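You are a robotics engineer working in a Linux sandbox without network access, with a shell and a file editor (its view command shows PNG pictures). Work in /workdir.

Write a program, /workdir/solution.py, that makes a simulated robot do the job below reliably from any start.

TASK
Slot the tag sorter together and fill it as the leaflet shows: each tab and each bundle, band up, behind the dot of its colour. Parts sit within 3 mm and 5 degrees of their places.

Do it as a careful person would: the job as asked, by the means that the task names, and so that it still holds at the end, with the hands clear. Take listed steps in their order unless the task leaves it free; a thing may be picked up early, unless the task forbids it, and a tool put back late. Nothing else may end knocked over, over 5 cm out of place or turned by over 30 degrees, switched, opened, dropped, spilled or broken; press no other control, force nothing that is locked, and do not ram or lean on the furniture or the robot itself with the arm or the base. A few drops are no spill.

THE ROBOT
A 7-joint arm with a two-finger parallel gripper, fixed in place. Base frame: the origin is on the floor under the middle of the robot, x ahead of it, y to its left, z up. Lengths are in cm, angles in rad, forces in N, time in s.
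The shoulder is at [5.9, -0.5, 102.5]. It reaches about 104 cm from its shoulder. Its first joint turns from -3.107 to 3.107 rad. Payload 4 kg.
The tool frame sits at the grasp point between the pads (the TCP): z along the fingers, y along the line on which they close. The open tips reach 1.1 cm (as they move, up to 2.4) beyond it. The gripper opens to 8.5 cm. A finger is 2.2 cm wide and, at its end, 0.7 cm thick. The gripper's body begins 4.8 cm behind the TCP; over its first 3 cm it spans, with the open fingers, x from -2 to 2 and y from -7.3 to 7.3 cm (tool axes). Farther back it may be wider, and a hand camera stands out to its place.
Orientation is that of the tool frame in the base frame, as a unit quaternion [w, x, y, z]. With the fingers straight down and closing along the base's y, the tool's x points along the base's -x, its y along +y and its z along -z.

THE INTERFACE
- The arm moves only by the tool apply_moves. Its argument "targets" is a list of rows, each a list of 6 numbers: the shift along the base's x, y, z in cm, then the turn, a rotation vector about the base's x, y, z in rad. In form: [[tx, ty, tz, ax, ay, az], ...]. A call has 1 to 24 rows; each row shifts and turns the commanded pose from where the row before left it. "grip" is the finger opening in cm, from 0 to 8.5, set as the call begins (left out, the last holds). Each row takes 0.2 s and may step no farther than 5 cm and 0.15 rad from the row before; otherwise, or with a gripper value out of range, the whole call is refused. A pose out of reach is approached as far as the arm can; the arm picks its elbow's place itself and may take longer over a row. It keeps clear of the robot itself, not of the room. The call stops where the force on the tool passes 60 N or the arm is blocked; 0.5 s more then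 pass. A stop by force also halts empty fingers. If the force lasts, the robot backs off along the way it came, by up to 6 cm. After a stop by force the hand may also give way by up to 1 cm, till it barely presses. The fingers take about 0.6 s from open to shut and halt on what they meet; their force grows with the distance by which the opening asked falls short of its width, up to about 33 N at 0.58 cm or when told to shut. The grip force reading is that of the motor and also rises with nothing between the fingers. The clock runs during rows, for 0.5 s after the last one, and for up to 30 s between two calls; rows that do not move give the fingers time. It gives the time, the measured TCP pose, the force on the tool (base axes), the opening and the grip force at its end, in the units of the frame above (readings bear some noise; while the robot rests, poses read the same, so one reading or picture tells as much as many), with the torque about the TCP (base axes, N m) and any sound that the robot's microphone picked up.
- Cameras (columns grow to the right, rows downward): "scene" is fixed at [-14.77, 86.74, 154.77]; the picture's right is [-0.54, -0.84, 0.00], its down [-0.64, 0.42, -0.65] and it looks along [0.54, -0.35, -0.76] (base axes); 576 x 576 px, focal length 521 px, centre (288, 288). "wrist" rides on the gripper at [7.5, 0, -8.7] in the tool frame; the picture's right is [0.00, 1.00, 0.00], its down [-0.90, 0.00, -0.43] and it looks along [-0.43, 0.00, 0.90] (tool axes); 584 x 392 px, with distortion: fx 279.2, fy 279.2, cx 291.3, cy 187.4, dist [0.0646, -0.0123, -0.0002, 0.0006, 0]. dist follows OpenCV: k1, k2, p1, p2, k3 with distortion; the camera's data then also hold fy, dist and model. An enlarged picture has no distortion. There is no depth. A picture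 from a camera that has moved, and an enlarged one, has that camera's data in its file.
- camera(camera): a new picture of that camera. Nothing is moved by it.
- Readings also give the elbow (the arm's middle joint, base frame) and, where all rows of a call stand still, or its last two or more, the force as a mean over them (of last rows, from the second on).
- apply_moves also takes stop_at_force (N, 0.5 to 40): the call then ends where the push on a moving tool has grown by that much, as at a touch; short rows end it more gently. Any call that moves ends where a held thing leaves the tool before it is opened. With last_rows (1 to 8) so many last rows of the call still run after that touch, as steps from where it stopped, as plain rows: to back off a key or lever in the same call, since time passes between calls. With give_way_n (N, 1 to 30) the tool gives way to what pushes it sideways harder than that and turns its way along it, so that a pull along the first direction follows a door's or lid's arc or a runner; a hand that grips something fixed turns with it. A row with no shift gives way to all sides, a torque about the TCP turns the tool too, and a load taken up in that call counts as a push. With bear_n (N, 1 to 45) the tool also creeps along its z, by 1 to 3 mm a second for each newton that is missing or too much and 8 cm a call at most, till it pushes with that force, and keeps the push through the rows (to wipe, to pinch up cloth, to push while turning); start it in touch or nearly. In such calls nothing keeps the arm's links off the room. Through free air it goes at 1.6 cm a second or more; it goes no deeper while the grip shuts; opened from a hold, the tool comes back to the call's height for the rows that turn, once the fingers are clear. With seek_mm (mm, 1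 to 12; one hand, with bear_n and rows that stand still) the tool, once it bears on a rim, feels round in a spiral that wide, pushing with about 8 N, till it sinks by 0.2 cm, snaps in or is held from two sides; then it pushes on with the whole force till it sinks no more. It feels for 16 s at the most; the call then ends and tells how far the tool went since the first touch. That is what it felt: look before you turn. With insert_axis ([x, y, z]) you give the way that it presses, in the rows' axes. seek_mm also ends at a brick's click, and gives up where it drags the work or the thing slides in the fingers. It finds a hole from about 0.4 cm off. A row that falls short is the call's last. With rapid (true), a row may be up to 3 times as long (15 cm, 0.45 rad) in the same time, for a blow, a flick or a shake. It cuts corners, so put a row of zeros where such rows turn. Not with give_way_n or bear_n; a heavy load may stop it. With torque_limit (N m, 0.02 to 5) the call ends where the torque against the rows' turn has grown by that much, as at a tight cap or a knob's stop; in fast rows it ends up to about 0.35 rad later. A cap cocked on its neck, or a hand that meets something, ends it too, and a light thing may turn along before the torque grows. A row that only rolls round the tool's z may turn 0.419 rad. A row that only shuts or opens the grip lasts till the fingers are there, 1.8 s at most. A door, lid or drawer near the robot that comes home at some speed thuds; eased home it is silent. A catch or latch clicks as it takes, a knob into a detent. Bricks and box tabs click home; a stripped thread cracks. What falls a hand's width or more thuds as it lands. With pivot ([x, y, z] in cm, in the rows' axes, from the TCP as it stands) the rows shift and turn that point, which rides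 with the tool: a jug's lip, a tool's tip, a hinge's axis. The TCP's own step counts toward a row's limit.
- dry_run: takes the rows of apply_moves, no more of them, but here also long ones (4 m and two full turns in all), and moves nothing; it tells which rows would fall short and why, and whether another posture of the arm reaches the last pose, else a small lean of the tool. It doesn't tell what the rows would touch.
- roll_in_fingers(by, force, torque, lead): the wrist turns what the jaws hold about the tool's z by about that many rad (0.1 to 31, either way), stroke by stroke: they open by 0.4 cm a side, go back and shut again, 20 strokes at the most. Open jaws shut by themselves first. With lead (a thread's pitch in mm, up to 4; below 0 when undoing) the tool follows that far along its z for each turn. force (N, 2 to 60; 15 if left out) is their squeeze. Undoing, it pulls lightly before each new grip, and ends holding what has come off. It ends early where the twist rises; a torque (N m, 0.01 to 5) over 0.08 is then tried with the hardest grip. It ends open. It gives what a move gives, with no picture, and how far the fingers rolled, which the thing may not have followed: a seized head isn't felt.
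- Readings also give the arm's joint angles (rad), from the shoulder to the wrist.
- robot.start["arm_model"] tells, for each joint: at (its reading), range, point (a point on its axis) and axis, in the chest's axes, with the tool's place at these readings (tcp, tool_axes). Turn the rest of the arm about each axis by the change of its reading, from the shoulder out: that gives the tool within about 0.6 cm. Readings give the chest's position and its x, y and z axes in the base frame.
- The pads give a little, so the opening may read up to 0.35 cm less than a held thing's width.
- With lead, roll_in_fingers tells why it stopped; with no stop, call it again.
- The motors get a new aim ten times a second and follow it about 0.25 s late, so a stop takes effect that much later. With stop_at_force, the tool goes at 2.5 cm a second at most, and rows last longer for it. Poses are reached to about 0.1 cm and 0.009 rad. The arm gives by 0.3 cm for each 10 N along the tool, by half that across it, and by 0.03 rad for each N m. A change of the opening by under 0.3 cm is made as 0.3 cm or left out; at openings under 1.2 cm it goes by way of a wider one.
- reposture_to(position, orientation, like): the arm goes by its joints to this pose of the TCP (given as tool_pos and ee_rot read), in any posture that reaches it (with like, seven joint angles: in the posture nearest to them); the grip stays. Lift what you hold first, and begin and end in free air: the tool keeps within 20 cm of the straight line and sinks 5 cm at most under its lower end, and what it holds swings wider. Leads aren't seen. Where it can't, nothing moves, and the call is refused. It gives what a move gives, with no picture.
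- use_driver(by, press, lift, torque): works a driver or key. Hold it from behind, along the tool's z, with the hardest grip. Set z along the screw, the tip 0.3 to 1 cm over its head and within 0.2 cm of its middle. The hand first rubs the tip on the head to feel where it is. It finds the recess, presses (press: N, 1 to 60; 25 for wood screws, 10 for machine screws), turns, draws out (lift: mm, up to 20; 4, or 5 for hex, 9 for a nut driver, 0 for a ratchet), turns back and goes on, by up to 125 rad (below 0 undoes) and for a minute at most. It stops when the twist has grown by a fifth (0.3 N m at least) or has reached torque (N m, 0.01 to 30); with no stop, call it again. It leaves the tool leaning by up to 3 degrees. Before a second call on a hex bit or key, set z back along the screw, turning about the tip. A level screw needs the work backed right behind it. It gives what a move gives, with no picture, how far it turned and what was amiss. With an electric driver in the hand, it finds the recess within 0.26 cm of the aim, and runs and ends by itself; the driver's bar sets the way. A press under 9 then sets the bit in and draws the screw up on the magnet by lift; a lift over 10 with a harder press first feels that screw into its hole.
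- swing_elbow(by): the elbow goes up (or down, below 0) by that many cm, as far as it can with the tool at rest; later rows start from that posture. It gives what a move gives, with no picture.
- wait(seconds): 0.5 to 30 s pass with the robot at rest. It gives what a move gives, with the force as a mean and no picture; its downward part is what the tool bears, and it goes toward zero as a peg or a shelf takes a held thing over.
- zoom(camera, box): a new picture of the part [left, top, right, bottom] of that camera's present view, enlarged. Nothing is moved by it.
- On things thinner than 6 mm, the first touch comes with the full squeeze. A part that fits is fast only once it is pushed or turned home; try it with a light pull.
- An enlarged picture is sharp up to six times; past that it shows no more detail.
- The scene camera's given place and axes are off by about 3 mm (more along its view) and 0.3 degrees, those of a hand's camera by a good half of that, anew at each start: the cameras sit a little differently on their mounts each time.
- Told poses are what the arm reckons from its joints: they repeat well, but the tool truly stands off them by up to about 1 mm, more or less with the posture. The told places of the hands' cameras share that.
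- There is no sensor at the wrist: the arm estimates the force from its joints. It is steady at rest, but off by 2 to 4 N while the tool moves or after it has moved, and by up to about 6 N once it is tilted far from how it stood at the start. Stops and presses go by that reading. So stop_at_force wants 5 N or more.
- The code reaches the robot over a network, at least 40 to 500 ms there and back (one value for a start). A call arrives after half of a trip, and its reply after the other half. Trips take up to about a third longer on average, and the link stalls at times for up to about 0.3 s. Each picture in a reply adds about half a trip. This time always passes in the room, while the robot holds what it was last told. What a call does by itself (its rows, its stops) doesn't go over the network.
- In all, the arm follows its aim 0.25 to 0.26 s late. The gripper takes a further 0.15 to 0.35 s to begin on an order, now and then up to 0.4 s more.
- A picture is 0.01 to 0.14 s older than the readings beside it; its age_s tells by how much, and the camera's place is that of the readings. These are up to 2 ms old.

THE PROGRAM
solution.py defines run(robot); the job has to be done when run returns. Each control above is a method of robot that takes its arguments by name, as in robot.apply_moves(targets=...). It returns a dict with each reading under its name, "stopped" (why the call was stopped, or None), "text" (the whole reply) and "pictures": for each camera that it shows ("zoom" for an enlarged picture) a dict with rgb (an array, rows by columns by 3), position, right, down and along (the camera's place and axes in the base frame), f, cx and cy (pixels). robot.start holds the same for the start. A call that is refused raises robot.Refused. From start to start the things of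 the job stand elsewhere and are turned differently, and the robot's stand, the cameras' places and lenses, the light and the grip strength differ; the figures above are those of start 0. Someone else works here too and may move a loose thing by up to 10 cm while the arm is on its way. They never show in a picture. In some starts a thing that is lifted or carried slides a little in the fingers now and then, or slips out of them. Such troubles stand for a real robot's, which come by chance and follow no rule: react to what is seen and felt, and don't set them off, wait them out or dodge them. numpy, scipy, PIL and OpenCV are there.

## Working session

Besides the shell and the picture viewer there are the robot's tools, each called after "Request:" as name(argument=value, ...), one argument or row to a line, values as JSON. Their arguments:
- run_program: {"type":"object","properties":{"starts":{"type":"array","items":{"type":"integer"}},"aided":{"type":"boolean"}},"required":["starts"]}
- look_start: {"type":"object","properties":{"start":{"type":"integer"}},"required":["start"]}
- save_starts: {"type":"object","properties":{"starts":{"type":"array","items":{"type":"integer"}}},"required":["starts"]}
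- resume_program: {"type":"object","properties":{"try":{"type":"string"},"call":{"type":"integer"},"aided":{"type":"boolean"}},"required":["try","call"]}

Start 0 reads:
time_s: 0.0
tool_pos: [43.03, 14.37, 99.03]
ee_rot: [0.001, 0.0, 1.0, 0.0]
force: [0.0, 0.0, 0.0]
moment: [0.0, 0.0, 0.0]
grip_width: 8.52
finger_force: 0.0
joint angles: [-0.236, 0.379, -0.826, 1.712, 0.298, 1.18, 2.471]
elbow: [20.51, -4.21, 141.79]
chest position: [-0.0, 0.0, 102.5]
chest axes: [[1.0, 0.0002, 0.0], [-0.0002, 1.0, 0.0], [0.0, 0.0, 1.0]]
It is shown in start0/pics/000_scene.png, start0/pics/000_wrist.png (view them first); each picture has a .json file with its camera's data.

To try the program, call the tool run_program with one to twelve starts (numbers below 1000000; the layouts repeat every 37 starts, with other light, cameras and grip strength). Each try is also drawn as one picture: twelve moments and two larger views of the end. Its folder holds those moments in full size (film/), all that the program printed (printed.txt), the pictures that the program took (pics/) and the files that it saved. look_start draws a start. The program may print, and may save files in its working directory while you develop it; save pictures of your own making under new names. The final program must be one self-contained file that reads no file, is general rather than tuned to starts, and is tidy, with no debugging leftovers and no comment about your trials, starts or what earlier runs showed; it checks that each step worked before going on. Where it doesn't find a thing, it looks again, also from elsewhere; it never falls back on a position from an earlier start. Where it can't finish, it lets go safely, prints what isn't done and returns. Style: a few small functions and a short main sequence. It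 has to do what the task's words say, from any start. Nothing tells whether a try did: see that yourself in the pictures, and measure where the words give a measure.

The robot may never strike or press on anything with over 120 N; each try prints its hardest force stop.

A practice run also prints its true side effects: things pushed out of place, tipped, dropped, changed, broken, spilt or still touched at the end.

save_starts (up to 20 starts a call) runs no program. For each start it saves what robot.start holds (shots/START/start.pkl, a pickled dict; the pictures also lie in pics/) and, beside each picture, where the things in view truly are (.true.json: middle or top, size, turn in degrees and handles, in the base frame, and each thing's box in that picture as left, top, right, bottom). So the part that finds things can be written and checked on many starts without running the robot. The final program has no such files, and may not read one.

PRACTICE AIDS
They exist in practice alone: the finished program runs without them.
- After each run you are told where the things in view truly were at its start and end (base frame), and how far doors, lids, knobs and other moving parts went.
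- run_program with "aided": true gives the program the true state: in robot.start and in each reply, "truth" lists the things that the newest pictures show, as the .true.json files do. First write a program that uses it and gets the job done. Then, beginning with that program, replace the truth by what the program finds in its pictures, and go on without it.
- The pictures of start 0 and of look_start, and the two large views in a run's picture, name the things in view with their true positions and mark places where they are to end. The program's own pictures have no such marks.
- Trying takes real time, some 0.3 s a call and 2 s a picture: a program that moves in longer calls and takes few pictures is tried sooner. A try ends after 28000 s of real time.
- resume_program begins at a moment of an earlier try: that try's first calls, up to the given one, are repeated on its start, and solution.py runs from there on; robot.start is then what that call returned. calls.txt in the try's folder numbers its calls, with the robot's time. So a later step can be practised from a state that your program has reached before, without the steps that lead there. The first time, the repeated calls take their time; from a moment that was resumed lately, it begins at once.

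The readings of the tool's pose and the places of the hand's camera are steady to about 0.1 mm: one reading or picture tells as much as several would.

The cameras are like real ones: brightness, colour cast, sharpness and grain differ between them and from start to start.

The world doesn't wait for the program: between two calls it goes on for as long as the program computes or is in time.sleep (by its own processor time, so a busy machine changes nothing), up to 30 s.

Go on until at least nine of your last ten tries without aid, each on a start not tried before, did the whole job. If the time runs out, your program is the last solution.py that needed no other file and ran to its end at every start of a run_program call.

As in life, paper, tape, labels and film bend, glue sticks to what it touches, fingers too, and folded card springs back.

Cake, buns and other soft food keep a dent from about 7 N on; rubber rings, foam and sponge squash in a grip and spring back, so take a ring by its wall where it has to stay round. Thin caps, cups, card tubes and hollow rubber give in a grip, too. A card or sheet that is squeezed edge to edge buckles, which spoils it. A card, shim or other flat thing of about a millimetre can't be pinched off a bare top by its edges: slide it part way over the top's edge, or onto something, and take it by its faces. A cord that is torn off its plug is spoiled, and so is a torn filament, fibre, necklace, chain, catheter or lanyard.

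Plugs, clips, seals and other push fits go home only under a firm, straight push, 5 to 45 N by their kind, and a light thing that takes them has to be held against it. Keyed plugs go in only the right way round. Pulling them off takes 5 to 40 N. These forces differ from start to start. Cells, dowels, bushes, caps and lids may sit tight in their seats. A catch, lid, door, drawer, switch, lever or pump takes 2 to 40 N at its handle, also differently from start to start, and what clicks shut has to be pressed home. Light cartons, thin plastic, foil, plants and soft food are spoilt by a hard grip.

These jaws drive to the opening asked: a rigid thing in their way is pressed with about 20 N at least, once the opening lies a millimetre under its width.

```bash
cd /workdir; ls -laR . | head -50; cat start0/pics/*.json; nproc; python3 -c "import cv2,scipy,numpy;print(cv2.__version__,scipy.__version__,numpy.__version__)"
```

```text
.:
total 16
drwxr-xr-x  4 agent agent 4096 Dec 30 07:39 .
drwxr-xr-x 22 root  root  4096 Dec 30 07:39 ..
drwxr-xr-x  2 agent agent 4096 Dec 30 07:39 pics
drwxr-xr-x  3 agent agent 4096 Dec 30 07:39 start0

./pics:
total 8
drwxr-xr-x 2 agent agent 4096 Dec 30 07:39 .
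drwxr-xr-x 4 agent agent 4096 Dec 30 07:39 ..

./start0:
total 12
drwxr-xr-x 3 agent agent 4096 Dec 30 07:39 .
drwxr-xr-x 4 agent agent 4096 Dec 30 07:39 ..
drwxr-xr-x 2 agent agent 4096 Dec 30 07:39 pics

./start0/pics:
total 812
drwxr-xr-x 2 agent agent   4096 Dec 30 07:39 .
drwxr-xr-x 3 agent agent   4096 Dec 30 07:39 ..
-rw-r--r-- 1 agent agent    197 Jan  1  1970 000_scene.json
-rw-r--r-- 1 agent agent 512711 Jan  1  1970 000_scene.png
-rw-r--r-- 1 agent agent    272 Jan  1  1970 000_wrist.json
-rw-r--r-- 1 agent agent 297020 Jan  1  1970 000_wrist.png
{"position": [-14.77, 86.74, 154.77], "right": [-0.5449, -0.8385, 0.0], "down": [-0.639, 0.4153, -0.6475], "along": [0.5429, -0.3529, -0.7621], "f": 521.3, "cx": 288.0, "cy": 288.0, "age_s": 0.063}{"position": [35.43, 14.22, 107.92], "right": [-0.0005, 1.0, 0.0007], "down": [0.9021, 0.0001, 0.4316], "along": [0.4316, 0.0009, -0.9021], "f": 279.2, "cx": 291.3, "cy": 187.4, "fy": 279.2, "dist": [0.0646, -0.0123, -0.0002, 0.0006, 0], "model": "radial", "age_s": 0.042}2
4.12.0 1.16.1 2.3.5
```

View /workdir/start0/pics/000_scene.png

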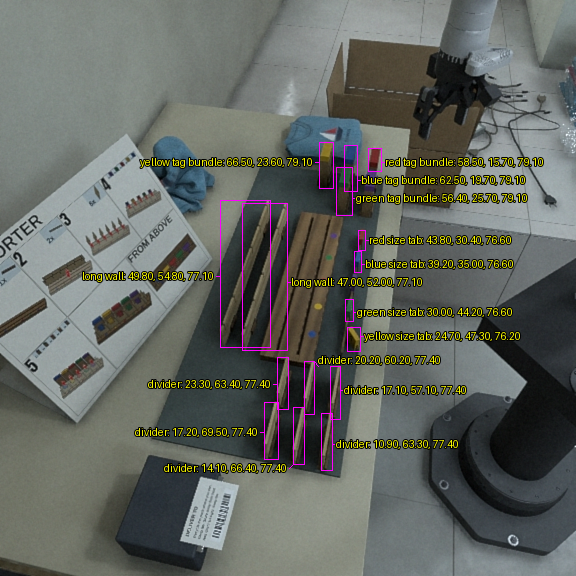

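View /workdir/start0/pics/000_wrist.png

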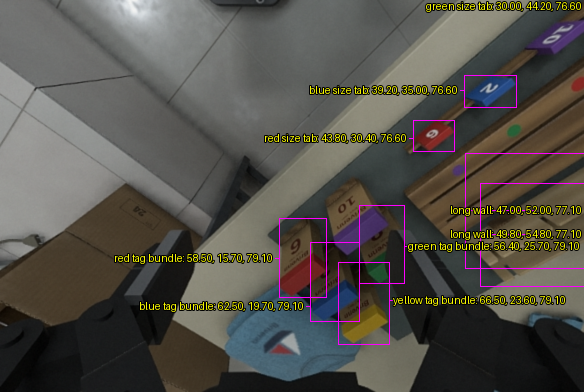

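Request:
save_starts(
  starts=[0,1,2,3,4,5,6,7,8,9,10,11,12,13,14,15,16,17,18,19],
)

```text
shots/0: start.pkl, pics/000_scene.true.json, pics/000_wrist.true.json
shots/1: start.pkl, pics/000_scene.true.json, pics/000_wrist.true.json
shots/2: start.pkl, pics/000_scene.true.json, pics/000_wrist.true.json
shots/3: start.pkl, pics/000_scene.true.json, pics/000_wrist.true.json
shots/4: start.pkl, pics/000_scene.true.json, pics/000_wrist.true.json
shots/5: start.pkl, pics/000_scene.true.json, pics/000_wrist.true.json
shots/6: start.pkl, pics/000_scene.true.json, pics/000_wrist.true.json
shots/7: start.pkl, pics/000_scene.true.json, pics/000_wrist.true.json
shots/8: start.pkl, pics/000_scene.true.json, pics/000_wrist.true.json
shots/9: start.pkl, pics/000_scene.true.json, pics/000_wrist.true.json
shots/10: start.pkl, pics/000_scene.true.json, pics/000_wrist.true.json
shots/11: start.pkl, pics/000_scene.true.json, pics/000_wrist.true.json
shots/12: start.pkl, pics/000_scene.true.json, pics/000_wrist.true.json
shots/13: start.pkl, pics/000_scene.true.json, pics/000_wrist.true.json
shots/14: start.pkl, pics/000_scene.true.json, pics/000_wrist.true.json
shots/15: start.pkl, pics/000_scene.true.json, pics/000_wrist.true.json
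shots/16: start.pkl, pics/000_scene.true.json, pics/000_wrist.true.json
shots/17: start.pkl, pics/000_scene.true.json, pics/000_wrist.true.json
shots/18: start.pkl, pics/000_scene.true.json, pics/000_wrist.true.json
shots/19: start.pkl, pics/000_scene.true.json, pics/000_wrist.true.json
```

Request:
look_start(
  start=1,
)

```text
time_s: 0.0
tool_pos: [43.37, 32.74, 98.88]
ee_rot: [0.0, -0.001, 1.0, 0.0]
force: [0.0, 0.0, 0.0]
moment: [0.0, 0.0, 0.0]
grip_width: 8.51
finger_force: 0.0
joint angles: [0.696, 0.49, -0.033, 1.396, 0.017, 1.255, 2.412]
elbow: [21.6, 12.3, 139.59]
chest position: [-0.01, 0.01, 102.48]
chest axes: [[1.0, 0.0002, 0.0], [-0.0002, 1.0, 0.0], [0.0, 0.0, 1.0]]
pictures: runs/002_start1/pics/000_scene.png, runs/002_start1/pics/000_wrist.png
```

```bash
cd /workdir; cat shots/0/pics/000_scene.true.json; echo; cat shots/0/pics/000_wrist.true.json; echo; ls shots/0/pics; python3 -c "
import pickle
d=pickle.load(open('shots/0/start.pkl','rb'))
for k,v in d.items():
    if k!='pictures': print(k,':',v)
    else:
        for c,p in v.items(): print(c,{a:(b if a!='rgb' else b.shape) for a,b in p.items()})
"
```

```text
{"time_s": 0.0, "things": [{"name": "long wall", "centre": [47.0, 52.0, 77.1], "size": [36.0, 0.4, 5.0], "yaw": -45.0, "tilt": 0, "foot_top_z": [74.6, 79.6], "box": [242, 203, 287, 350]}, {"name": "long wall", "centre": [49.8, 54.8, 77.1], "size": [36.0, 0.4, 5.0], "yaw": -45.0, "tilt": 0, "foot_top_z": [74.6, 79.6], "box": [220, 200, 270, 347]}, {"name": "divider", "centre": [17.1, 57.1, 77.4], "size": [7.0, 0.4, 5.6], "yaw": -45.0, "tilt": 0, "foot_top_z": [74.6, 80.2], "box": [330, 366, 340, 419]}, {"name": "divider", "centre": [10.9, 63.3, 77.4], "size": [7.0, 0.4, 5.6], "yaw": -45.0, "tilt": 0, "foot_top_z": [74.6, 80.2], "box": [321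, 413, 332, 470]}, {"name": "divider", "centre": [20.2, 60.2, 77.4], "size": [7.0, 0.4, 5.6], "yaw": -45.0, "tilt": 0, "foot_top_z": [74.6, 80.2], "box": [304, 361, 314, 414]}, {"name": "divider", "centre": [14.1, 66.4, 77.4], "size": [7.0, 0.4, 5.6], "yaw": -45.0, "tilt": 0, "foot_top_z": [74.6, 80.2], "box": [293, 407, 304, 464]}, {"name": "divider", "centre": [23.3, 63.4, 77.4], "size": [7.0, 0.4, 5.6], "yaw": -45.0, "tilt": 0, "foot_top_z": [74.6, 80.2], "box": [277, 357, 288, 409]}, {"name": "divider", "centre": [17.2, 69.5, 77.4], "size": [7.0, 0.4, 5.6], "yaw": -45.0, "tilt": 0, "foot_top_z": [74.6, 80.2], "box": [264, 402, 278, 459]}, {"name": "blue size tab", "centre": [39.2, 35.0, 76.6], "size": [3.0, 0.8, 3.2], "yaw": -45.0, "tilt": 0, "foot_top_z": [75.0, 78.2], "box": [354, 251, 361, 272]}, {"name": "blue tag bundle", "centre": [62.5, 19.7, 79.1], "size": [5.5, 2.0, 9.0], "yaw": -45.0, "tilt": 0, "foot_top_z": [74.6, 83.6], "box": [344, 145, 357, 191]}, {"name": "yellow size tab", "centre": [24.7, 47.3, 76.2], "size": [3.0, 0.8, 3.2], "yaw": -9.0, "tilt": 0, "foot_top_z": [74.6, 77.8], "box": [347, 327, 360, 351]}, {"name": "yellow tag bundle", "centre": [66.5, 23.6, 79.1], "size": [5.5, 2.0, 9.0], "yaw": -45.0, "tilt": 0, "foot_top_z": [74.6, 83.6], "box": [319, 142, 333, 188]}, {"name": "red size tab", "centre": [43.8, 30.4, 76.6], "size": [3.0, 0.8, 3.2], "yaw": -45.0, "tilt": 0, "foot_top_z": [75.0, 78.2], "box": [358, 230, 365, 250]}, {"name": "red tag bundle", "centre": [58.5, 15.7, 79.1], "size": [5.5, 2.0, 9.0], "yaw": -45.0, "tilt": 0, "foot_top_z": [74.6, 83.6], "box": [368, 148, 381, 171]}, {"name": "green size tab", "centre": [30.0, 44.2, 76.6], "size": [3.0, 0.8, 3.2], "yaw": -45.0, "tilt": 0, "foot_top_z": [75.0, 78.2], "box": [345, 299, 353, 321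]}, {"name": "green tag bundle", "centre": [56.4, 25.7, 79.1], "size": [5.5, 2.0, 9.0], "yaw": -45.0, "tilt": 0, "foot_top_z": [74.6, 83.6], "box": [336, 167, 352, 215]}]}
{"time_s": 0.0, "things": [{"name": "long wall", "centre": [47.0, 52.0, 77.1], "size": [36.0, 0.4, 5.0], "yaw": -45.0, "tilt": 0, "foot_top_z": [74.6, 79.6], "box": [465, 153, 608, 268]}, {"name": "long wall", "centre": [49.8, 54.8, 77.1], "size": [36.0, 0.4, 5.0], "yaw": -45.0, "tilt": 0, "foot_top_z": [74.6, 79.6], "box": [480, 183, 609, 286]}, {"name": "divider", "centre": [17.1, 57.1, 77.4], "size": [7.0, 0.4, 5.6], "yaw": -45.0, "tilt": 0, "foot_top_z": [74.6, 80.2]}, {"name": "divider", "centre": [10.9, 63.3, 77.4], "size": [7.0, 0.4, 5.6], "yaw": -45.0, "tilt": 0, "foot_top_z": [74.6, 80.2]}, {"name": "divider", "centre": [20.2, 60.2, 77.4], "size": [7.0, 0.4, 5.6], "yaw": -45.0, "tilt": 0, "foot_top_z": [74.6, 80.2]}, {"name": "divider", "centre": [14.1, 66.4, 77.4], "size": [7.0, 0.4, 5.6], "yaw": -45.0, "tilt": 0, "foot_top_z": [74.6, 80.2]}, {"name": "divider", "centre": [23.3, 63.4, 77.4], "size": [7.0, 0.4, 5.6], "yaw": -45.0, "tilt": 0, "foot_top_z": [74.6, 80.2]}, {"name": "divider", "centre": [17.2, 69.5, 77.4], "size": [7.0, 0.4, 5.6], "yaw": -45.0, "tilt": 0, "foot_top_z": [74.6, 80.2]}, {"name": "blue size tab", "centre": [39.2, 35.0, 76.6], "size": [3.0, 0.8, 3.2], "yaw": -45.0, "tilt": 0, "foot_top_z": [75.0, 78.2], "box": [464, 75, 516, 107]}, {"name": "blue tag bundle", "centre": [62.5, 19.7, 79.1], "size": [5.5, 2.0, 9.0], "yaw": -45.0, "tilt": 0, "foot_top_z": [74.6, 83.6], "box": [310, 242, 359, 321]}, {"name": "yellow size tab", "centre": [24.7, 47.3, 76.2], "size": [3.0, 0.8, 3.2], "yaw": -9.0, "tilt": 0, "foot_top_z": [74.6, 77.8]}, {"name": "yellow tag bundle", "centre": [66.5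, 23.6, 79.1], "size": [5.5, 2.0, 9.0], "yaw": -45.0, "tilt": 0, "foot_top_z": [74.6, 83.6], "box": [338, 262, 389, 344]}, {"name": "red size tab", "centre": [43.8, 30.4, 76.6], "size": [3.0, 0.8, 3.2], "yaw": -45.0, "tilt": 0, "foot_top_z": [75.0, 78.2], "box": [413, 120, 454, 151]}, {"name": "red tag bundle", "centre": [58.5, 15.7, 79.1], "size": [5.5, 2.0, 9.0], "yaw": -45.0, "tilt": 0, "foot_top_z": [74.6, 83.6], "box": [279, 218, 326, 297]}, {"name": "green size tab", "centre": [30.0, 44.2, 76.6], "size": [3.0, 0.8, 3.2], "yaw": -45.0, "tilt": 0, "foot_top_z": [75.0, 78.2], "box": [596, -22, 612, -3]}, {"name": "green tag bundle", "centre": [56.4, 25.7, 79.1], "size": [5.5, 2.0, 9.0], "yaw": -45.0, "tilt": 0, "foot_top_z": [74.6, 83.6], "box": [359, 205, 404, 283]}]}
000_scene.json
000_scene.png
000_scene.true.json
000_wrist.json
000_wrist.png
000_wrist.true.json
stopped : None
text : time_s: 0.0
tool_pos: [43.03, 14.37, 99.03]
ee_rot: [0.001, 0.0, 1.0, 0.0]
force: [0.0, 0.0, 0.0]
moment: [0.0, 0.0, 0.0]
grip_width: 8.52
finger_force: 0.0
joint angles: [-0.236, 0.379, -0.826, 1.712, 0.298, 1.18, 2.471]
elbow: [20.51, -4.21, 141.79]
chest position: [-0.0, 0.0, 102.5]
chest axes: [[1.0, 0.0002, 0.0], [-0.0002, 1.0, 0.0], [0.0, 0.0, 1.0]]
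time_s : 0.0
tool_pos : [43.03, 14.37, 99.03]
ee_rot : [0.001, 0.0, 1.0, 0.0]
force : [0.0, 0.0, 0.0]
moment : [0.0, 0.0, 0.0]
grip_width : 8.52
finger_force : 0.0
joint angles : [-0.236, 0.379, -0.826, 1.712, 0.298, 1.18, 2.471]
elbow : [20.51, -4.21, 141.79]
chest position : [-0.0, 0.0, 102.5]
chest axes : [[1.0, 0.0002, 0.0], [-0.0002, 1.0, 0.0], [0.0, 0.0, 1.0]]
scene {'position': array([-14.77,  86.74, 154.77]), 'right': array([-0.5449, -0.8385,  0.    ]), 'down': array([-0.639 ,  0.4153, -0.6475]), 'along': array([ 0.5429, -0.3529, -0.7621]), 'f': 521.3, 'cx': 288.0, 'cy': 288.0, 'age_s': 0.063, 'rgb': (576, 576, 3)}
wrist {'position': array([ 35.43,  14.22, 107.92]), 'right': array([-5.e-04,  1.e+00,  7.e-04]), 'down': array([9.021e-01, 1.000e-04, 4.316e-01]), 'along': array([ 4.316e-01,  9.000e-04, -9.021e-01]), 'f': 279.2, 'cx': 291.3, 'cy': 187.4, 'fy': 279.2, 'dist': array([ 0.0646, -0.0123, -0.0002,  0.0006,  0.    ]), 'model': 'radial', 'age_s': 0.042, 'rgb': (392, 584, 3)}
arm_model : {'at': [-0.23544, 0.37856, -0.82519, 1.71287, 0.29793, 1.18002, 2.47139], 'range': [[-3.05433, 3.05433], [-2.19911, 2.19911], [-3.05433, 3.05433], [0.03491, 2.53073], [-3.05433, 3.05433], [-2.04204, 2.04204], [-3.05433, 3.05433]], 'point': [[6.0, 0.0, -12.84], [5.87, -0.52, 0.0], [13.29, -2.96, 19.55], [20.52, -4.25, 39.27], [35.32, 8.24, 31.53], [43.0, 14.33, 27.51], [43.0, 14.36, 10.76]], 'axis': [[0.0, 0.0, 1.0], [0.2332, 0.9724, 0.0], [-0.3593, 0.0862, -0.9292], [-0.5057, 0.8189, 0.2715], [-0.7255, -0.5739, 0.3798], [-0.6204, 0.7843, 0.0], [-0.001, -0.0007, 1.0]], 'slides': [False, False, False, False, False, False, False], 'tcp': [43.02, 14.37, -3.44], 'tool_axes': [[-1.0, 0.0009, -0.001], [0.0009, 1.0, 0.0007], [0.001, 0.0007, -1.0]]}
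```

View /workdir/runs/002_start1/pics/000_scene.png

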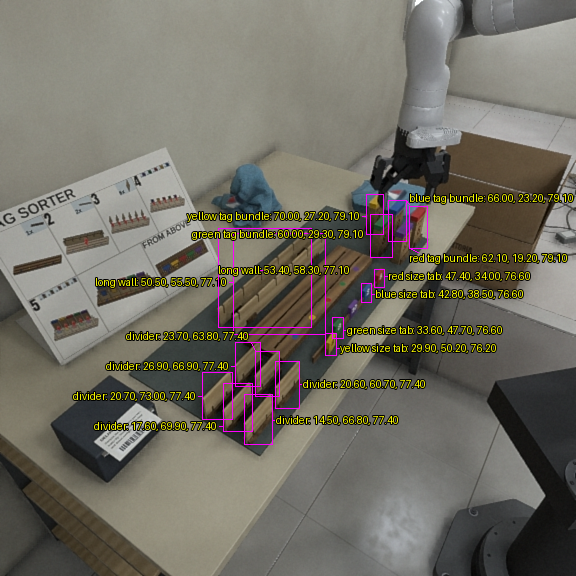

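```bash
cd /workdir; mkdir -p tmp; cat > tools.py <<'E'
import pickle, json, numpy as np, cv2
from PIL import Image
def load(s):
    return pickle.load(open(f'/workdir/shots/{s}/start.pkl','rb'))
def truth(s):
    return json.load(open(f'/workdir/shots/{s}/pics/000_scene.true.json'))['things']
def montage(ims, cols, path):
    h=max(i.shape[0] for i in ims); w=max(i.shape[1] for i in ims)
    rows=(len(ims)+cols-1)//cols
    M=np.zeros((rows*h,cols*w,3),np.uint8)
    for k,i in enumerate(ims):
        M[k//cols*h:k//cols*h+i.shape[0],k%cols*w:k%cols*w+i.shape[1]]=i
    Image.fromarray(M).save(path)
E
python3 -c "
from tools import *
montage([load(s)['pictures']['scene']['rgb'] for s in range(2,11)],3,'tmp/m1.png')
for s in range(20):
    t=truth(s); d=load(s)
    print(s,d['tool_pos'],d['pictures']['scene']['position'],len(t))
    print('   ',[(x['name'].replace('size ','').replace('tag ',''),x['centre'],x['yaw'],x['tilt']) for x in t if 'wall' in x['name'] or 'tab' in x['name']])
"
```

```text
0 [43.03, 14.37, 99.03] [-14.77  86.74 154.77] 16
    [('long wall', [47.0, 52.0, 77.1], -45.0, 0), ('long wall', [49.8, 54.8, 77.1], -45.0, 0), ('blue tab', [39.2, 35.0, 76.6], -45.0, 0), ('yellow tab', [24.7, 47.3, 76.2], -9.0, 0), ('red tab', [43.8, 30.4, 76.6], -45.0, 0), ('green tab', [30.0, 44.2, 76.6], -45.0, 0)]
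1 [43.37, 32.74, 98.88] [-33.76  71.58 146.26] 16
    [('long wall', [50.5, 55.5, 77.1], -45.0, 0), ('long wall', [53.4, 58.3, 77.1], -45.0, 0), ('blue tab', [42.8, 38.5, 76.6], -45.0, 0), ('yellow tab', [29.9, 50.2, 76.2], -38.0, 0), ('red tab', [47.4, 34.0, 76.6], -45.0, 0), ('green tab', [33.6, 47.7, 76.6], -45.0, 0)]
2 [32.42, 32.59, 98.86] [-25.38  74.3  151.44] 16
    [('long wall', [36.4, 48.4, 77.1], -45.0, 0), ('long wall', [39.2, 51.3, 77.1], -45.0, 0), ('blue tab', [28.6, 31.5, 76.6], -45.0, 0), ('yellow tab', [15.0, 42.4, 76.2], -1.0, 0), ('red tab', [33.2, 26.9, 76.6], -45.0, 0), ('green tab', [19.4, 40.7, 76.6], -45.0, 0)]
3 [-5.73, 37.14, 106.67] [-33.34  78.28 153.83] 16
    [('long wall', [39.9, 52.0, 77.1], -45.0, 0), ('long wall', [42.8, 54.8, 77.1], -45.0, 0), ('blue tab', [32.2, 35.0, 76.6], -45.0, 0), ('yellow tab', [18.4, 48.8, 76.6], -45.0, 0), ('red tab', [36.8, 30.4, 76.6], -45.0, 0), ('green tab', [23.0, 44.2, 76.6], -45.0, 0)]
4 [14.47, 43.63, 103.56] [ 46.84  -6.86 172.78] 16
    [('long wall', [50.5, 55.5, 77.1], -45.0, 0), ('long wall', [53.4, 58.3, 77.1], -45.0, 0), ('blue tab', [42.8, 38.5, 76.6], -45.0, 0), ('yellow tab', [29.0, 52.3, 76.6], -45.0, 0), ('red tab', [47.4, 34.0, 76.6], -45.0, 0), ('green tab', [33.6, 47.7, 76.6], -45.0, 0)]
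5 [40.92, 12.46, 102.76] [-34.06  74.12 140.05] 16
    [('long wall', [50.6, 41.4, 77.1], -45.0, 0), ('long wall', [53.4, 44.2, 77.1], -45.0, 0), ('blue tab', [42.8, 24.4, 76.6], -45.0, 0), ('yellow tab', [29.0, 38.2, 76.6], -45.0, 0), ('red tab', [47.4, 19.8, 76.6], -45.0, 0), ('green tab', [33.6, 33.6, 76.6], -45.0, 0)]
6 [33.65, 31.28, 108.45] [-25.41  80.07 155.35] 16
    [('long wall', [47.0, 52.0, 77.1], -45.0, 0), ('long wall', [49.8, 54.8, 77.1], -45.0, 0), ('blue tab', [41.3, 35.5, 76.2], -153.0, 0), ('yellow tab', [25.4, 48.8, 76.6], -45.0, 0), ('red tab', [43.8, 30.4, 76.6], -45.0, 0), ('green tab', [30.0, 44.2, 76.6], -45.0, 0)]
7 [55.19, -1.46, 101.39] [-22.89  37.79 158.56] 16
    [('long wall', [47.0, 44.9, 77.1], -45.0, 0), ('long wall', [49.9, 47.7, 77.1], -45.0, 0), ('blue tab', [39.2, 27.9, 76.6], -45.0, 0), ('yellow tab', [25.5, 41.7, 76.6], -45.0, 0), ('red tab', [43.8, 23.3, 76.6], -45.0, 0), ('green tab', [30.1, 37.1, 76.6], -45.0, 0)]
8 [43.58, 14.5, 106.31] [-21.99  63.29 159.14] 16
    [('long wall', [54.1, 52.0, 77.1], -45.0, 0), ('long wall', [56.9, 54.8, 77.1], -45.0, 0), ('blue tab', [46.3, 35.0, 76.6], -45.0, 0), ('yellow tab', [32.5, 48.8, 76.6], -45.0, 0), ('red tab', [50.9, 30.4, 76.6], -45.0, 0), ('green tab', [37.1, 44.2, 76.6], -45.0, 0)]
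9 [32.91, 32.12, 108.85] [-38.93  62.48 150.09] 16
    [('long wall', [47.0, 59.1, 77.1], -45.0, 0), ('long wall', [49.8, 61.9, 77.1], -45.0, 0), ('blue tab', [39.2, 42.1, 76.6], -45.0, 0), ('yellow tab', [25.4, 55.9, 76.6], -45.0, 0), ('red tab', [43.8, 37.5, 76.6], -45.0, 0), ('green tab', [30.0, 51.3, 76.6], -45.0, 0)]
10 [-0.2, 37.6, 109.02] [-48.76  85.81 142.02] 16
    [('long wall', [36.4, 55.5, 77.1], -45.0, 0), ('long wall', [39.2, 58.3, 77.1], -45.0, 0), ('blue tab', [28.6, 38.5, 76.6], -45.0, 0), ('yellow tab', [14.8, 52.3, 76.6], -45.0, 0), ('red tab', [33.2, 33.9, 76.6], -45.0, 0), ('green tab', [19.4, 47.7, 76.6], -45.0, 0)]
11 [35.68, 34.3, 103.17] [-35.64  68.14 153.34] 16
    [('long wall', [43.5, 55.5, 77.1], -45.0, 0), ('long wall', [46.3, 58.3, 77.1], -45.0, 0), ('blue tab', [35.7, 38.5, 76.6], -45.0, 0), ('yellow tab', [21.9, 52.3, 76.6], -45.0, 0), ('red tab', [40.3, 33.9, 76.6], -45.0, 0), ('green tab', [28.3, 48.7, 76.2], -165.0, 0)]
12 [15.9, 46.14, 98.67] [-58.01  71.41 185.49] 16
    [('long wall', [32.9, 52.0, 77.1], -45.0, 0), ('long wall', [35.7, 54.8, 77.1], -45.0, 0), ('blue tab', [25.1, 35.0, 76.6], -45.0, 0), ('yellow tab', [11.3, 48.8, 76.6], -45.0, 0), ('red tab', [29.7, 30.4, 76.6], -45.0, 0), ('green tab', [15.9, 44.2, 76.6], -45.0, 0)]
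13 [-4.16, 37.37, 109.14] [ 40.21 -15.   158.35] 16
    [('long wall', [39.9, 52.0, 77.1], -45.0, 0), ('long wall', [42.8, 54.8, 77.1], -45.0, 0), ('blue tab', [32.2, 35.0, 76.6], -45.0, 0), ('yellow tab', [18.4, 48.8, 76.6], -45.0, 0), ('red tab', [36.8, 30.4, 76.6], -45.0, 0), ('green tab', [23.0, 44.2, 76.6], -45.0, 0)]
14 [1.47, 43.86, 106.18] [ 73.92  -3.53 154.22] 16
    [('long wall', [43.5, 48.4, 77.1], -45.0, 0), ('long wall', [46.3, 51.3, 77.1], -45.0, 0), ('blue tab', [35.7, 31.5, 76.6], -45.0, 0), ('yellow tab', [21.9, 45.3, 76.6], -45.0, 0), ('red tab', [40.3, 26.9, 76.6], -45.0, 0), ('green tab', [29.1, 40.7, 76.2], -60.0, 0)]
15 [7.63, 45.27, 106.56] [ 67.7  -32.22 157.07] 16
    [('long wall', [47.0, 37.8, 77.1], -45.0, 0), ('long wall', [49.8, 40.7, 77.1], -45.0, 0), ('blue tab', [39.2, 20.9, 76.6], -45.0, 0), ('yellow tab', [25.4, 34.7, 76.6], -45.0, 0), ('red tab', [43.8, 16.3, 76.6], -45.0, 0), ('green tab', [30.0, 30.1, 76.6], -45.0, 0)]
16 [-0.71, 45.99, 98.69] [ 48.21  -9.36 172.64] 16
    [('long wall', [47.0, 52.0, 77.1], -45.0, 0), ('long wall', [49.8, 54.8, 77.1], -45.0, 0), ('blue tab', [39.2, 35.0, 76.6], -45.0, 0), ('yellow tab', [25.4, 48.8, 76.6], -45.0, 0), ('red tab', [43.8, 30.4, 76.6], -45.0, 0), ('green tab', [30.3, 46.6, 76.2], 86.0, 0)]
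17 [33.46, 28.6, 100.57] [-29.66  59.01 141.71] 16
    [('long wall', [47.0, 44.9, 77.1], -45.0, 0), ('long wall', [49.9, 47.7, 77.1], -45.0, 0), ('blue tab', [38.8, 30.9, 76.2], 20.0, 0), ('yellow tab', [25.5, 41.7, 76.6], -45.0, 0), ('red tab', [43.8, 23.3, 76.6], -45.0, 0), ('green tab', [30.1, 37.1, 76.6], -45.0, 0)]
18 [42.81, 27.38, 107.17] [-71.85  62.4  166.  ] 16
    [('long wall', [47.0, 59.0, 77.1], -45.0, 0), ('long wall', [49.9, 61.9, 77.1], -45.0, 0), ('blue tab', [37.7, 42.5, 76.2], 130.0, 0), ('yellow tab', [25.5, 55.9, 76.6], -45.0, 0), ('red tab', [43.8, 37.5, 76.6], -45.0, 0), ('green tab', [30.1, 51.3, 76.6], -45.0, 0)]
19 [48.09, 1.03, 99.34] [-10.96  50.59 170.8 ] 16
    [('long wall', [50.6, 41.4, 77.1], -45.0, 0), ('long wall', [53.4, 44.2, 77.1], -45.0, 0), ('blue tab', [42.8, 24.4, 76.6], -45.0, 0), ('yellow tab', [29.0, 38.2, 76.6], -45.0, 0), ('red tab', [47.4, 19.8, 76.6], -45.0, 0), ('green tab', [36.4, 32.5, 76.2], 137.0, 0)]
```

View /workdir/tmp/m1.png

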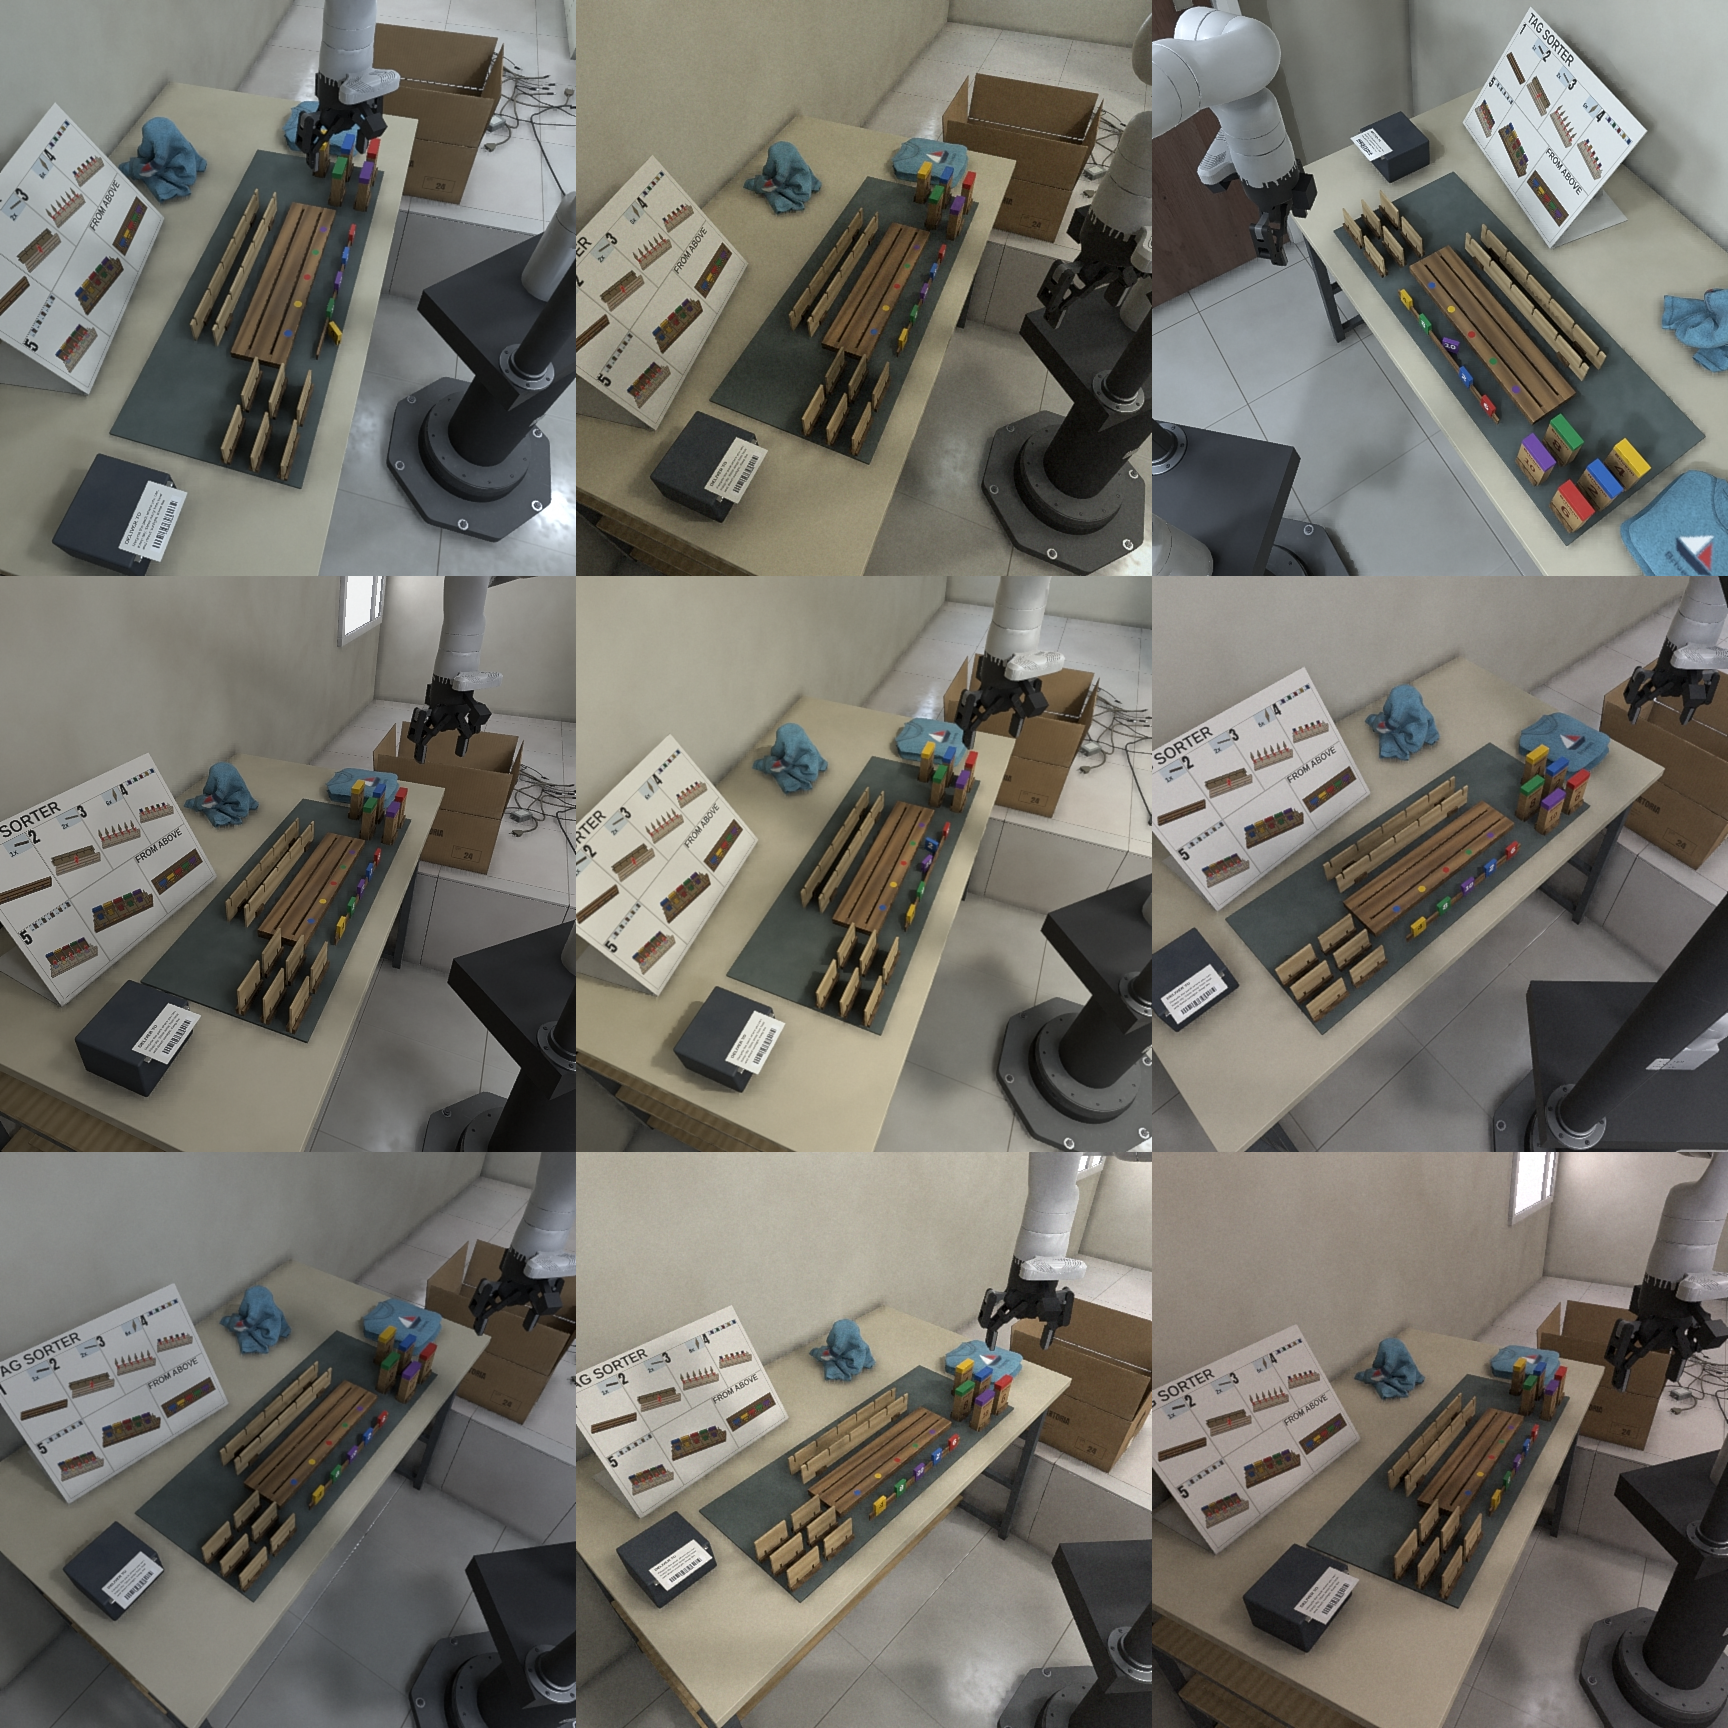

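Request:
save_starts(
  starts=[20,21,22,23,24,25,26,27,28,29,30,31,32,33,34,35,36,37,38,39],
)

```text
shots/20: start.pkl, pics/000_scene.true.json, pics/000_wrist.true.json
shots/21: start.pkl, pics/000_scene.true.json, pics/000_wrist.true.json
shots/22: start.pkl, pics/000_scene.true.json, pics/000_wrist.true.json
shots/23: start.pkl, pics/000_scene.true.json, pics/000_wrist.true.json
shots/24: start.pkl, pics/000_scene.true.json, pics/000_wrist.true.json
shots/25: start.pkl, pics/000_scene.true.json, pics/000_wrist.true.json
shots/26: start.pkl, pics/000_scene.true.json, pics/000_wrist.true.json
shots/27: start.pkl, pics/000_scene.true.json, pics/000_wrist.true.json
shots/28: start.pkl, pics/000_scene.true.json, pics/000_wrist.true.json
shots/29: start.pkl, pics/000_scene.true.json, pics/000_wrist.true.json
shots/30: start.pkl, pics/000_scene.true.json, pics/000_wrist.true.json
shots/31: start.pkl, pics/000_scene.true.json, pics/000_wrist.true.json
shots/32: start.pkl, pics/000_scene.true.json, pics/000_wrist.true.json
shots/33: start.pkl, pics/000_scene.true.json, pics/000_wrist.true.json
shots/34: start.pkl, pics/000_scene.true.json, pics/000_wrist.true.json
shots/35: start.pkl, pics/000_scene.true.json, pics/000_wrist.true.json
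shots/36: start.pkl, pics/000_scene.true.json, pics/000_wrist.true.json
shots/37: start.pkl, pics/000_scene.true.json, pics/000_wrist.true.json
shots/38: start.pkl, pics/000_scene.true.json, pics/000_wrist.true.json
shots/39: start.pkl, pics/000_scene.true.json, pics/000_wrist.true.json
```

```bash
cd /workdir; cat > solution.py <<'E'
import numpy as np
from PIL import Image
def run(robot):
    k=0
    for box in ([310,0,500,250],[310,20,420,130],[380,50,490,160],[310,90,420,200],[350,140,450,240],[170,170,300,300],[230,200,470,440],[330,400,520,560],[230,270,360,430]):
        r=robot.zoom(camera='scene',box=box)
        p=r['pictures']['zoom']
        print({a:(b if a!='rgb' else b.shape) for a,b in p.items()})
    print(r['text'])
    print([a for a in dir(robot) if not a.startswith('_')])
E
```

```text
(no output)
```

Request:
run_program(
  starts=[4],
)

```text
start 4: the program ran to its end; ended at 2 s after 9 calls; force stops 0; side effects: none; picture: runs/004_start4/film.png
truly, at the start (base frame, cm): long wall middle [50.5, 55.5, 77.1], turned -45.0 degrees; long wall middle [53.4, 58.3, 77.1], turned -45.0 degrees; divider middle [20.6, 60.7, 77.4], turned -45.0 degrees; divider middle [14.5, 66.8, 77.4], turned -45.0 degrees; divider middle [23.7, 63.8, 77.4], turned -45.0 degrees; divider middle [17.6, 69.9, 77.4], turned -45.0 degrees; divider middle [26.9, 66.9, 77.4], turned -45.0 degrees; divider middle [20.7, 73.0, 77.4], turned -45.0 degrees; blue size tab middle [42.8, 38.5, 76.6], turned -45.0 degrees; blue tag bundle middle [66.0, 23.2, 79.1], turned -45.0 degrees; yellow size tab middle [29.0, 52.3, 76.6], turned -45.0 degrees; yellow tag bundle middle [70.0, 27.2, 79.1], turned -45.0 degrees; red size tab middle [47.4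, 34.0, 76.6], turned -45.0 degrees; red tag bundle middle [62.1, 19.2, 79.1], turned -45.0 degrees; green size tab middle [33.6, 47.7, 76.6], turned -45.0 degrees; green tag bundle middle [60.0, 29.3, 79.1], turned -45.0 degrees
truly, at the end (base frame, cm): long wall middle [50.5, 55.5, 77.1], turned -45.0 degrees; long wall middle [53.4, 58.3, 77.1], turned -45.0 degrees; divider middle [20.6, 60.7, 77.4], turned -45.0 degrees; divider middle [14.5, 66.8, 77.4], turned -45.0 degrees; divider middle [23.7, 63.8, 77.4], turned -45.0 degrees; divider middle [17.6, 69.9, 77.4], turned -45.0 degrees; divider middle [26.9, 66.9, 77.4], turned -45.0 degrees; divider middle [20.7, 73.0, 77.4], turned -45.0 degrees; blue size tab middle [42.8, 38.5, 76.6], turned -45.0 degrees; blue tag bundle middle [66.0, 23.2, 79.1], turned -45.0 degrees; yellow size tab middle [29.0, 52.3, 76.6], turned -45.0 degrees; yellow tag bundle middle [70.0, 27.2, 79.1], turned -45.0 degrees; red size tab middle [47.4, 34.0, 76.6], turned -45.0 degrees; red tag bundle middle [62.1, 19.2, 79.1], turned -45.0 degrees; green size tab middle [33.6, 47.7, 76.6], turned -45.0 degrees; green tag bundle middle [60.0, 29.3, 79.1], turned -45.0 degrees
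{'position': array([ 46.84,  -6.86, 172.78]), 'right': array([0.9819, 0.1893, 0.    ]), 'down': array([ 0.1575, -0.8172, -0.5544]), 'along': array([-0.1049,  0.5443, -0.8323]), 'f': 1377.3, 'cx': 18.4, 'cy': 663.6, 'age_s': 0.031, 'rgb': (576, 576, 3)}
{'position': array([ 46.84,  -6.86, 172.78]), 'right': array([0.9819, 0.1893, 0.    ]), 'down': array([ 0.1575, -0.8172, -0.5544]), 'along': array([-0.1049,  0.5443, -0.8323]), 'f': 3130.3, 'cx': -115.2, 'cy': 1403.3, 'age_s': 0.032, 'rgb': (576, 576, 3)}
{'position': array([ 46.84,  -6.86, 172.78]), 'right': array([0.9819, 0.1893, 0.    ]), 'down': array([ 0.1575, -0.8172, -0.5544]), 'along': array([-0.1049,  0.5443, -0.8323]), 'f': 3130.3, 'cx': -481.7, 'cy': 1246.3, 'age_s': 0.042, 'rgb': (576, 576, 3)}
{'position': array([ 46.84,  -6.86, 172.78]), 'right': array([0.9819, 0.1893, 0.    ]), 'down': array([ 0.1575, -0.8172, -0.5544]), 'along': array([-0.1049,  0.5443, -0.8323]), 'f': 3130.3, 'cx': -115.2, 'cy': 1036.8, 'age_s': 0.043, 'rgb': (576, 576, 3)}
{'position': array([ 46.84,  -6.86, 172.78]), 'right': array([0.9819, 0.1893, 0.    ]), 'down': array([ 0.1575, -0.8172, -0.5544]), 'along': array([-0.1049,  0.5443, -0.8323]), 'f': 3443.3, 'cx': -357.1, 'cy': 852.5, 'age_s': 0.03, 'rgb': (576, 576, 3)}
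{'position': array([ 46.84,  -6.86, 172.78]), 'right': array([0.9819, 0.1893, 0.    ]), 'down': array([ 0.1575, -0.8172, -0.5544]), 'along': array([-0.1049,  0.5443, -0.8323]), 'f': 2648.7, 'cx': 522.8, 'cy': 522.8, 'age_s': 0.041, 'rgb': (576, 576, 3)}
{'position': array([ 46.84,  -6.86, 172.78]), 'right': array([0.9819, 0.1893, 0.    ]), 'down': array([ 0.1575, -0.8172, -0.5544]), 'along': array([-0.1049,  0.5443, -0.8323]), 'f': 1434.7, 'cx': 139.2, 'cy': 211.2, 'age_s': 0.041, 'rgb': (576, 576, 3)}
{'position': array([ 46.84,  -6.86, 172.78]), 'right': array([0.9819, 0.1893, 0.    ]), 'down': array([ 0.1575, -0.8172, -0.5544]), 'along': array([-0.1049,  0.5443, -0.8323]), 'f': 1812.3, 'cx': -127.3, 'cy': -294.1, 'age_s': 0.042, 'rgb': (576, 576, 3)}
{'position': array([ 46.84,  -6.86, 172.78]), 'right': array([0.9819, 0.1893, 0.    ]), 'down': array([ 0.1575, -0.8172, -0.5544]), 'along': array([-0.1049,  0.5443, -0.8323]), 'f': 2152.0, 'cx': 262.8, 'cy': 64.8, 'age_s': 0.032, 'rgb': (576, 576, 3)}
3.60 times; it has an f, cx and cy of its own
['Refused', 'start']
```

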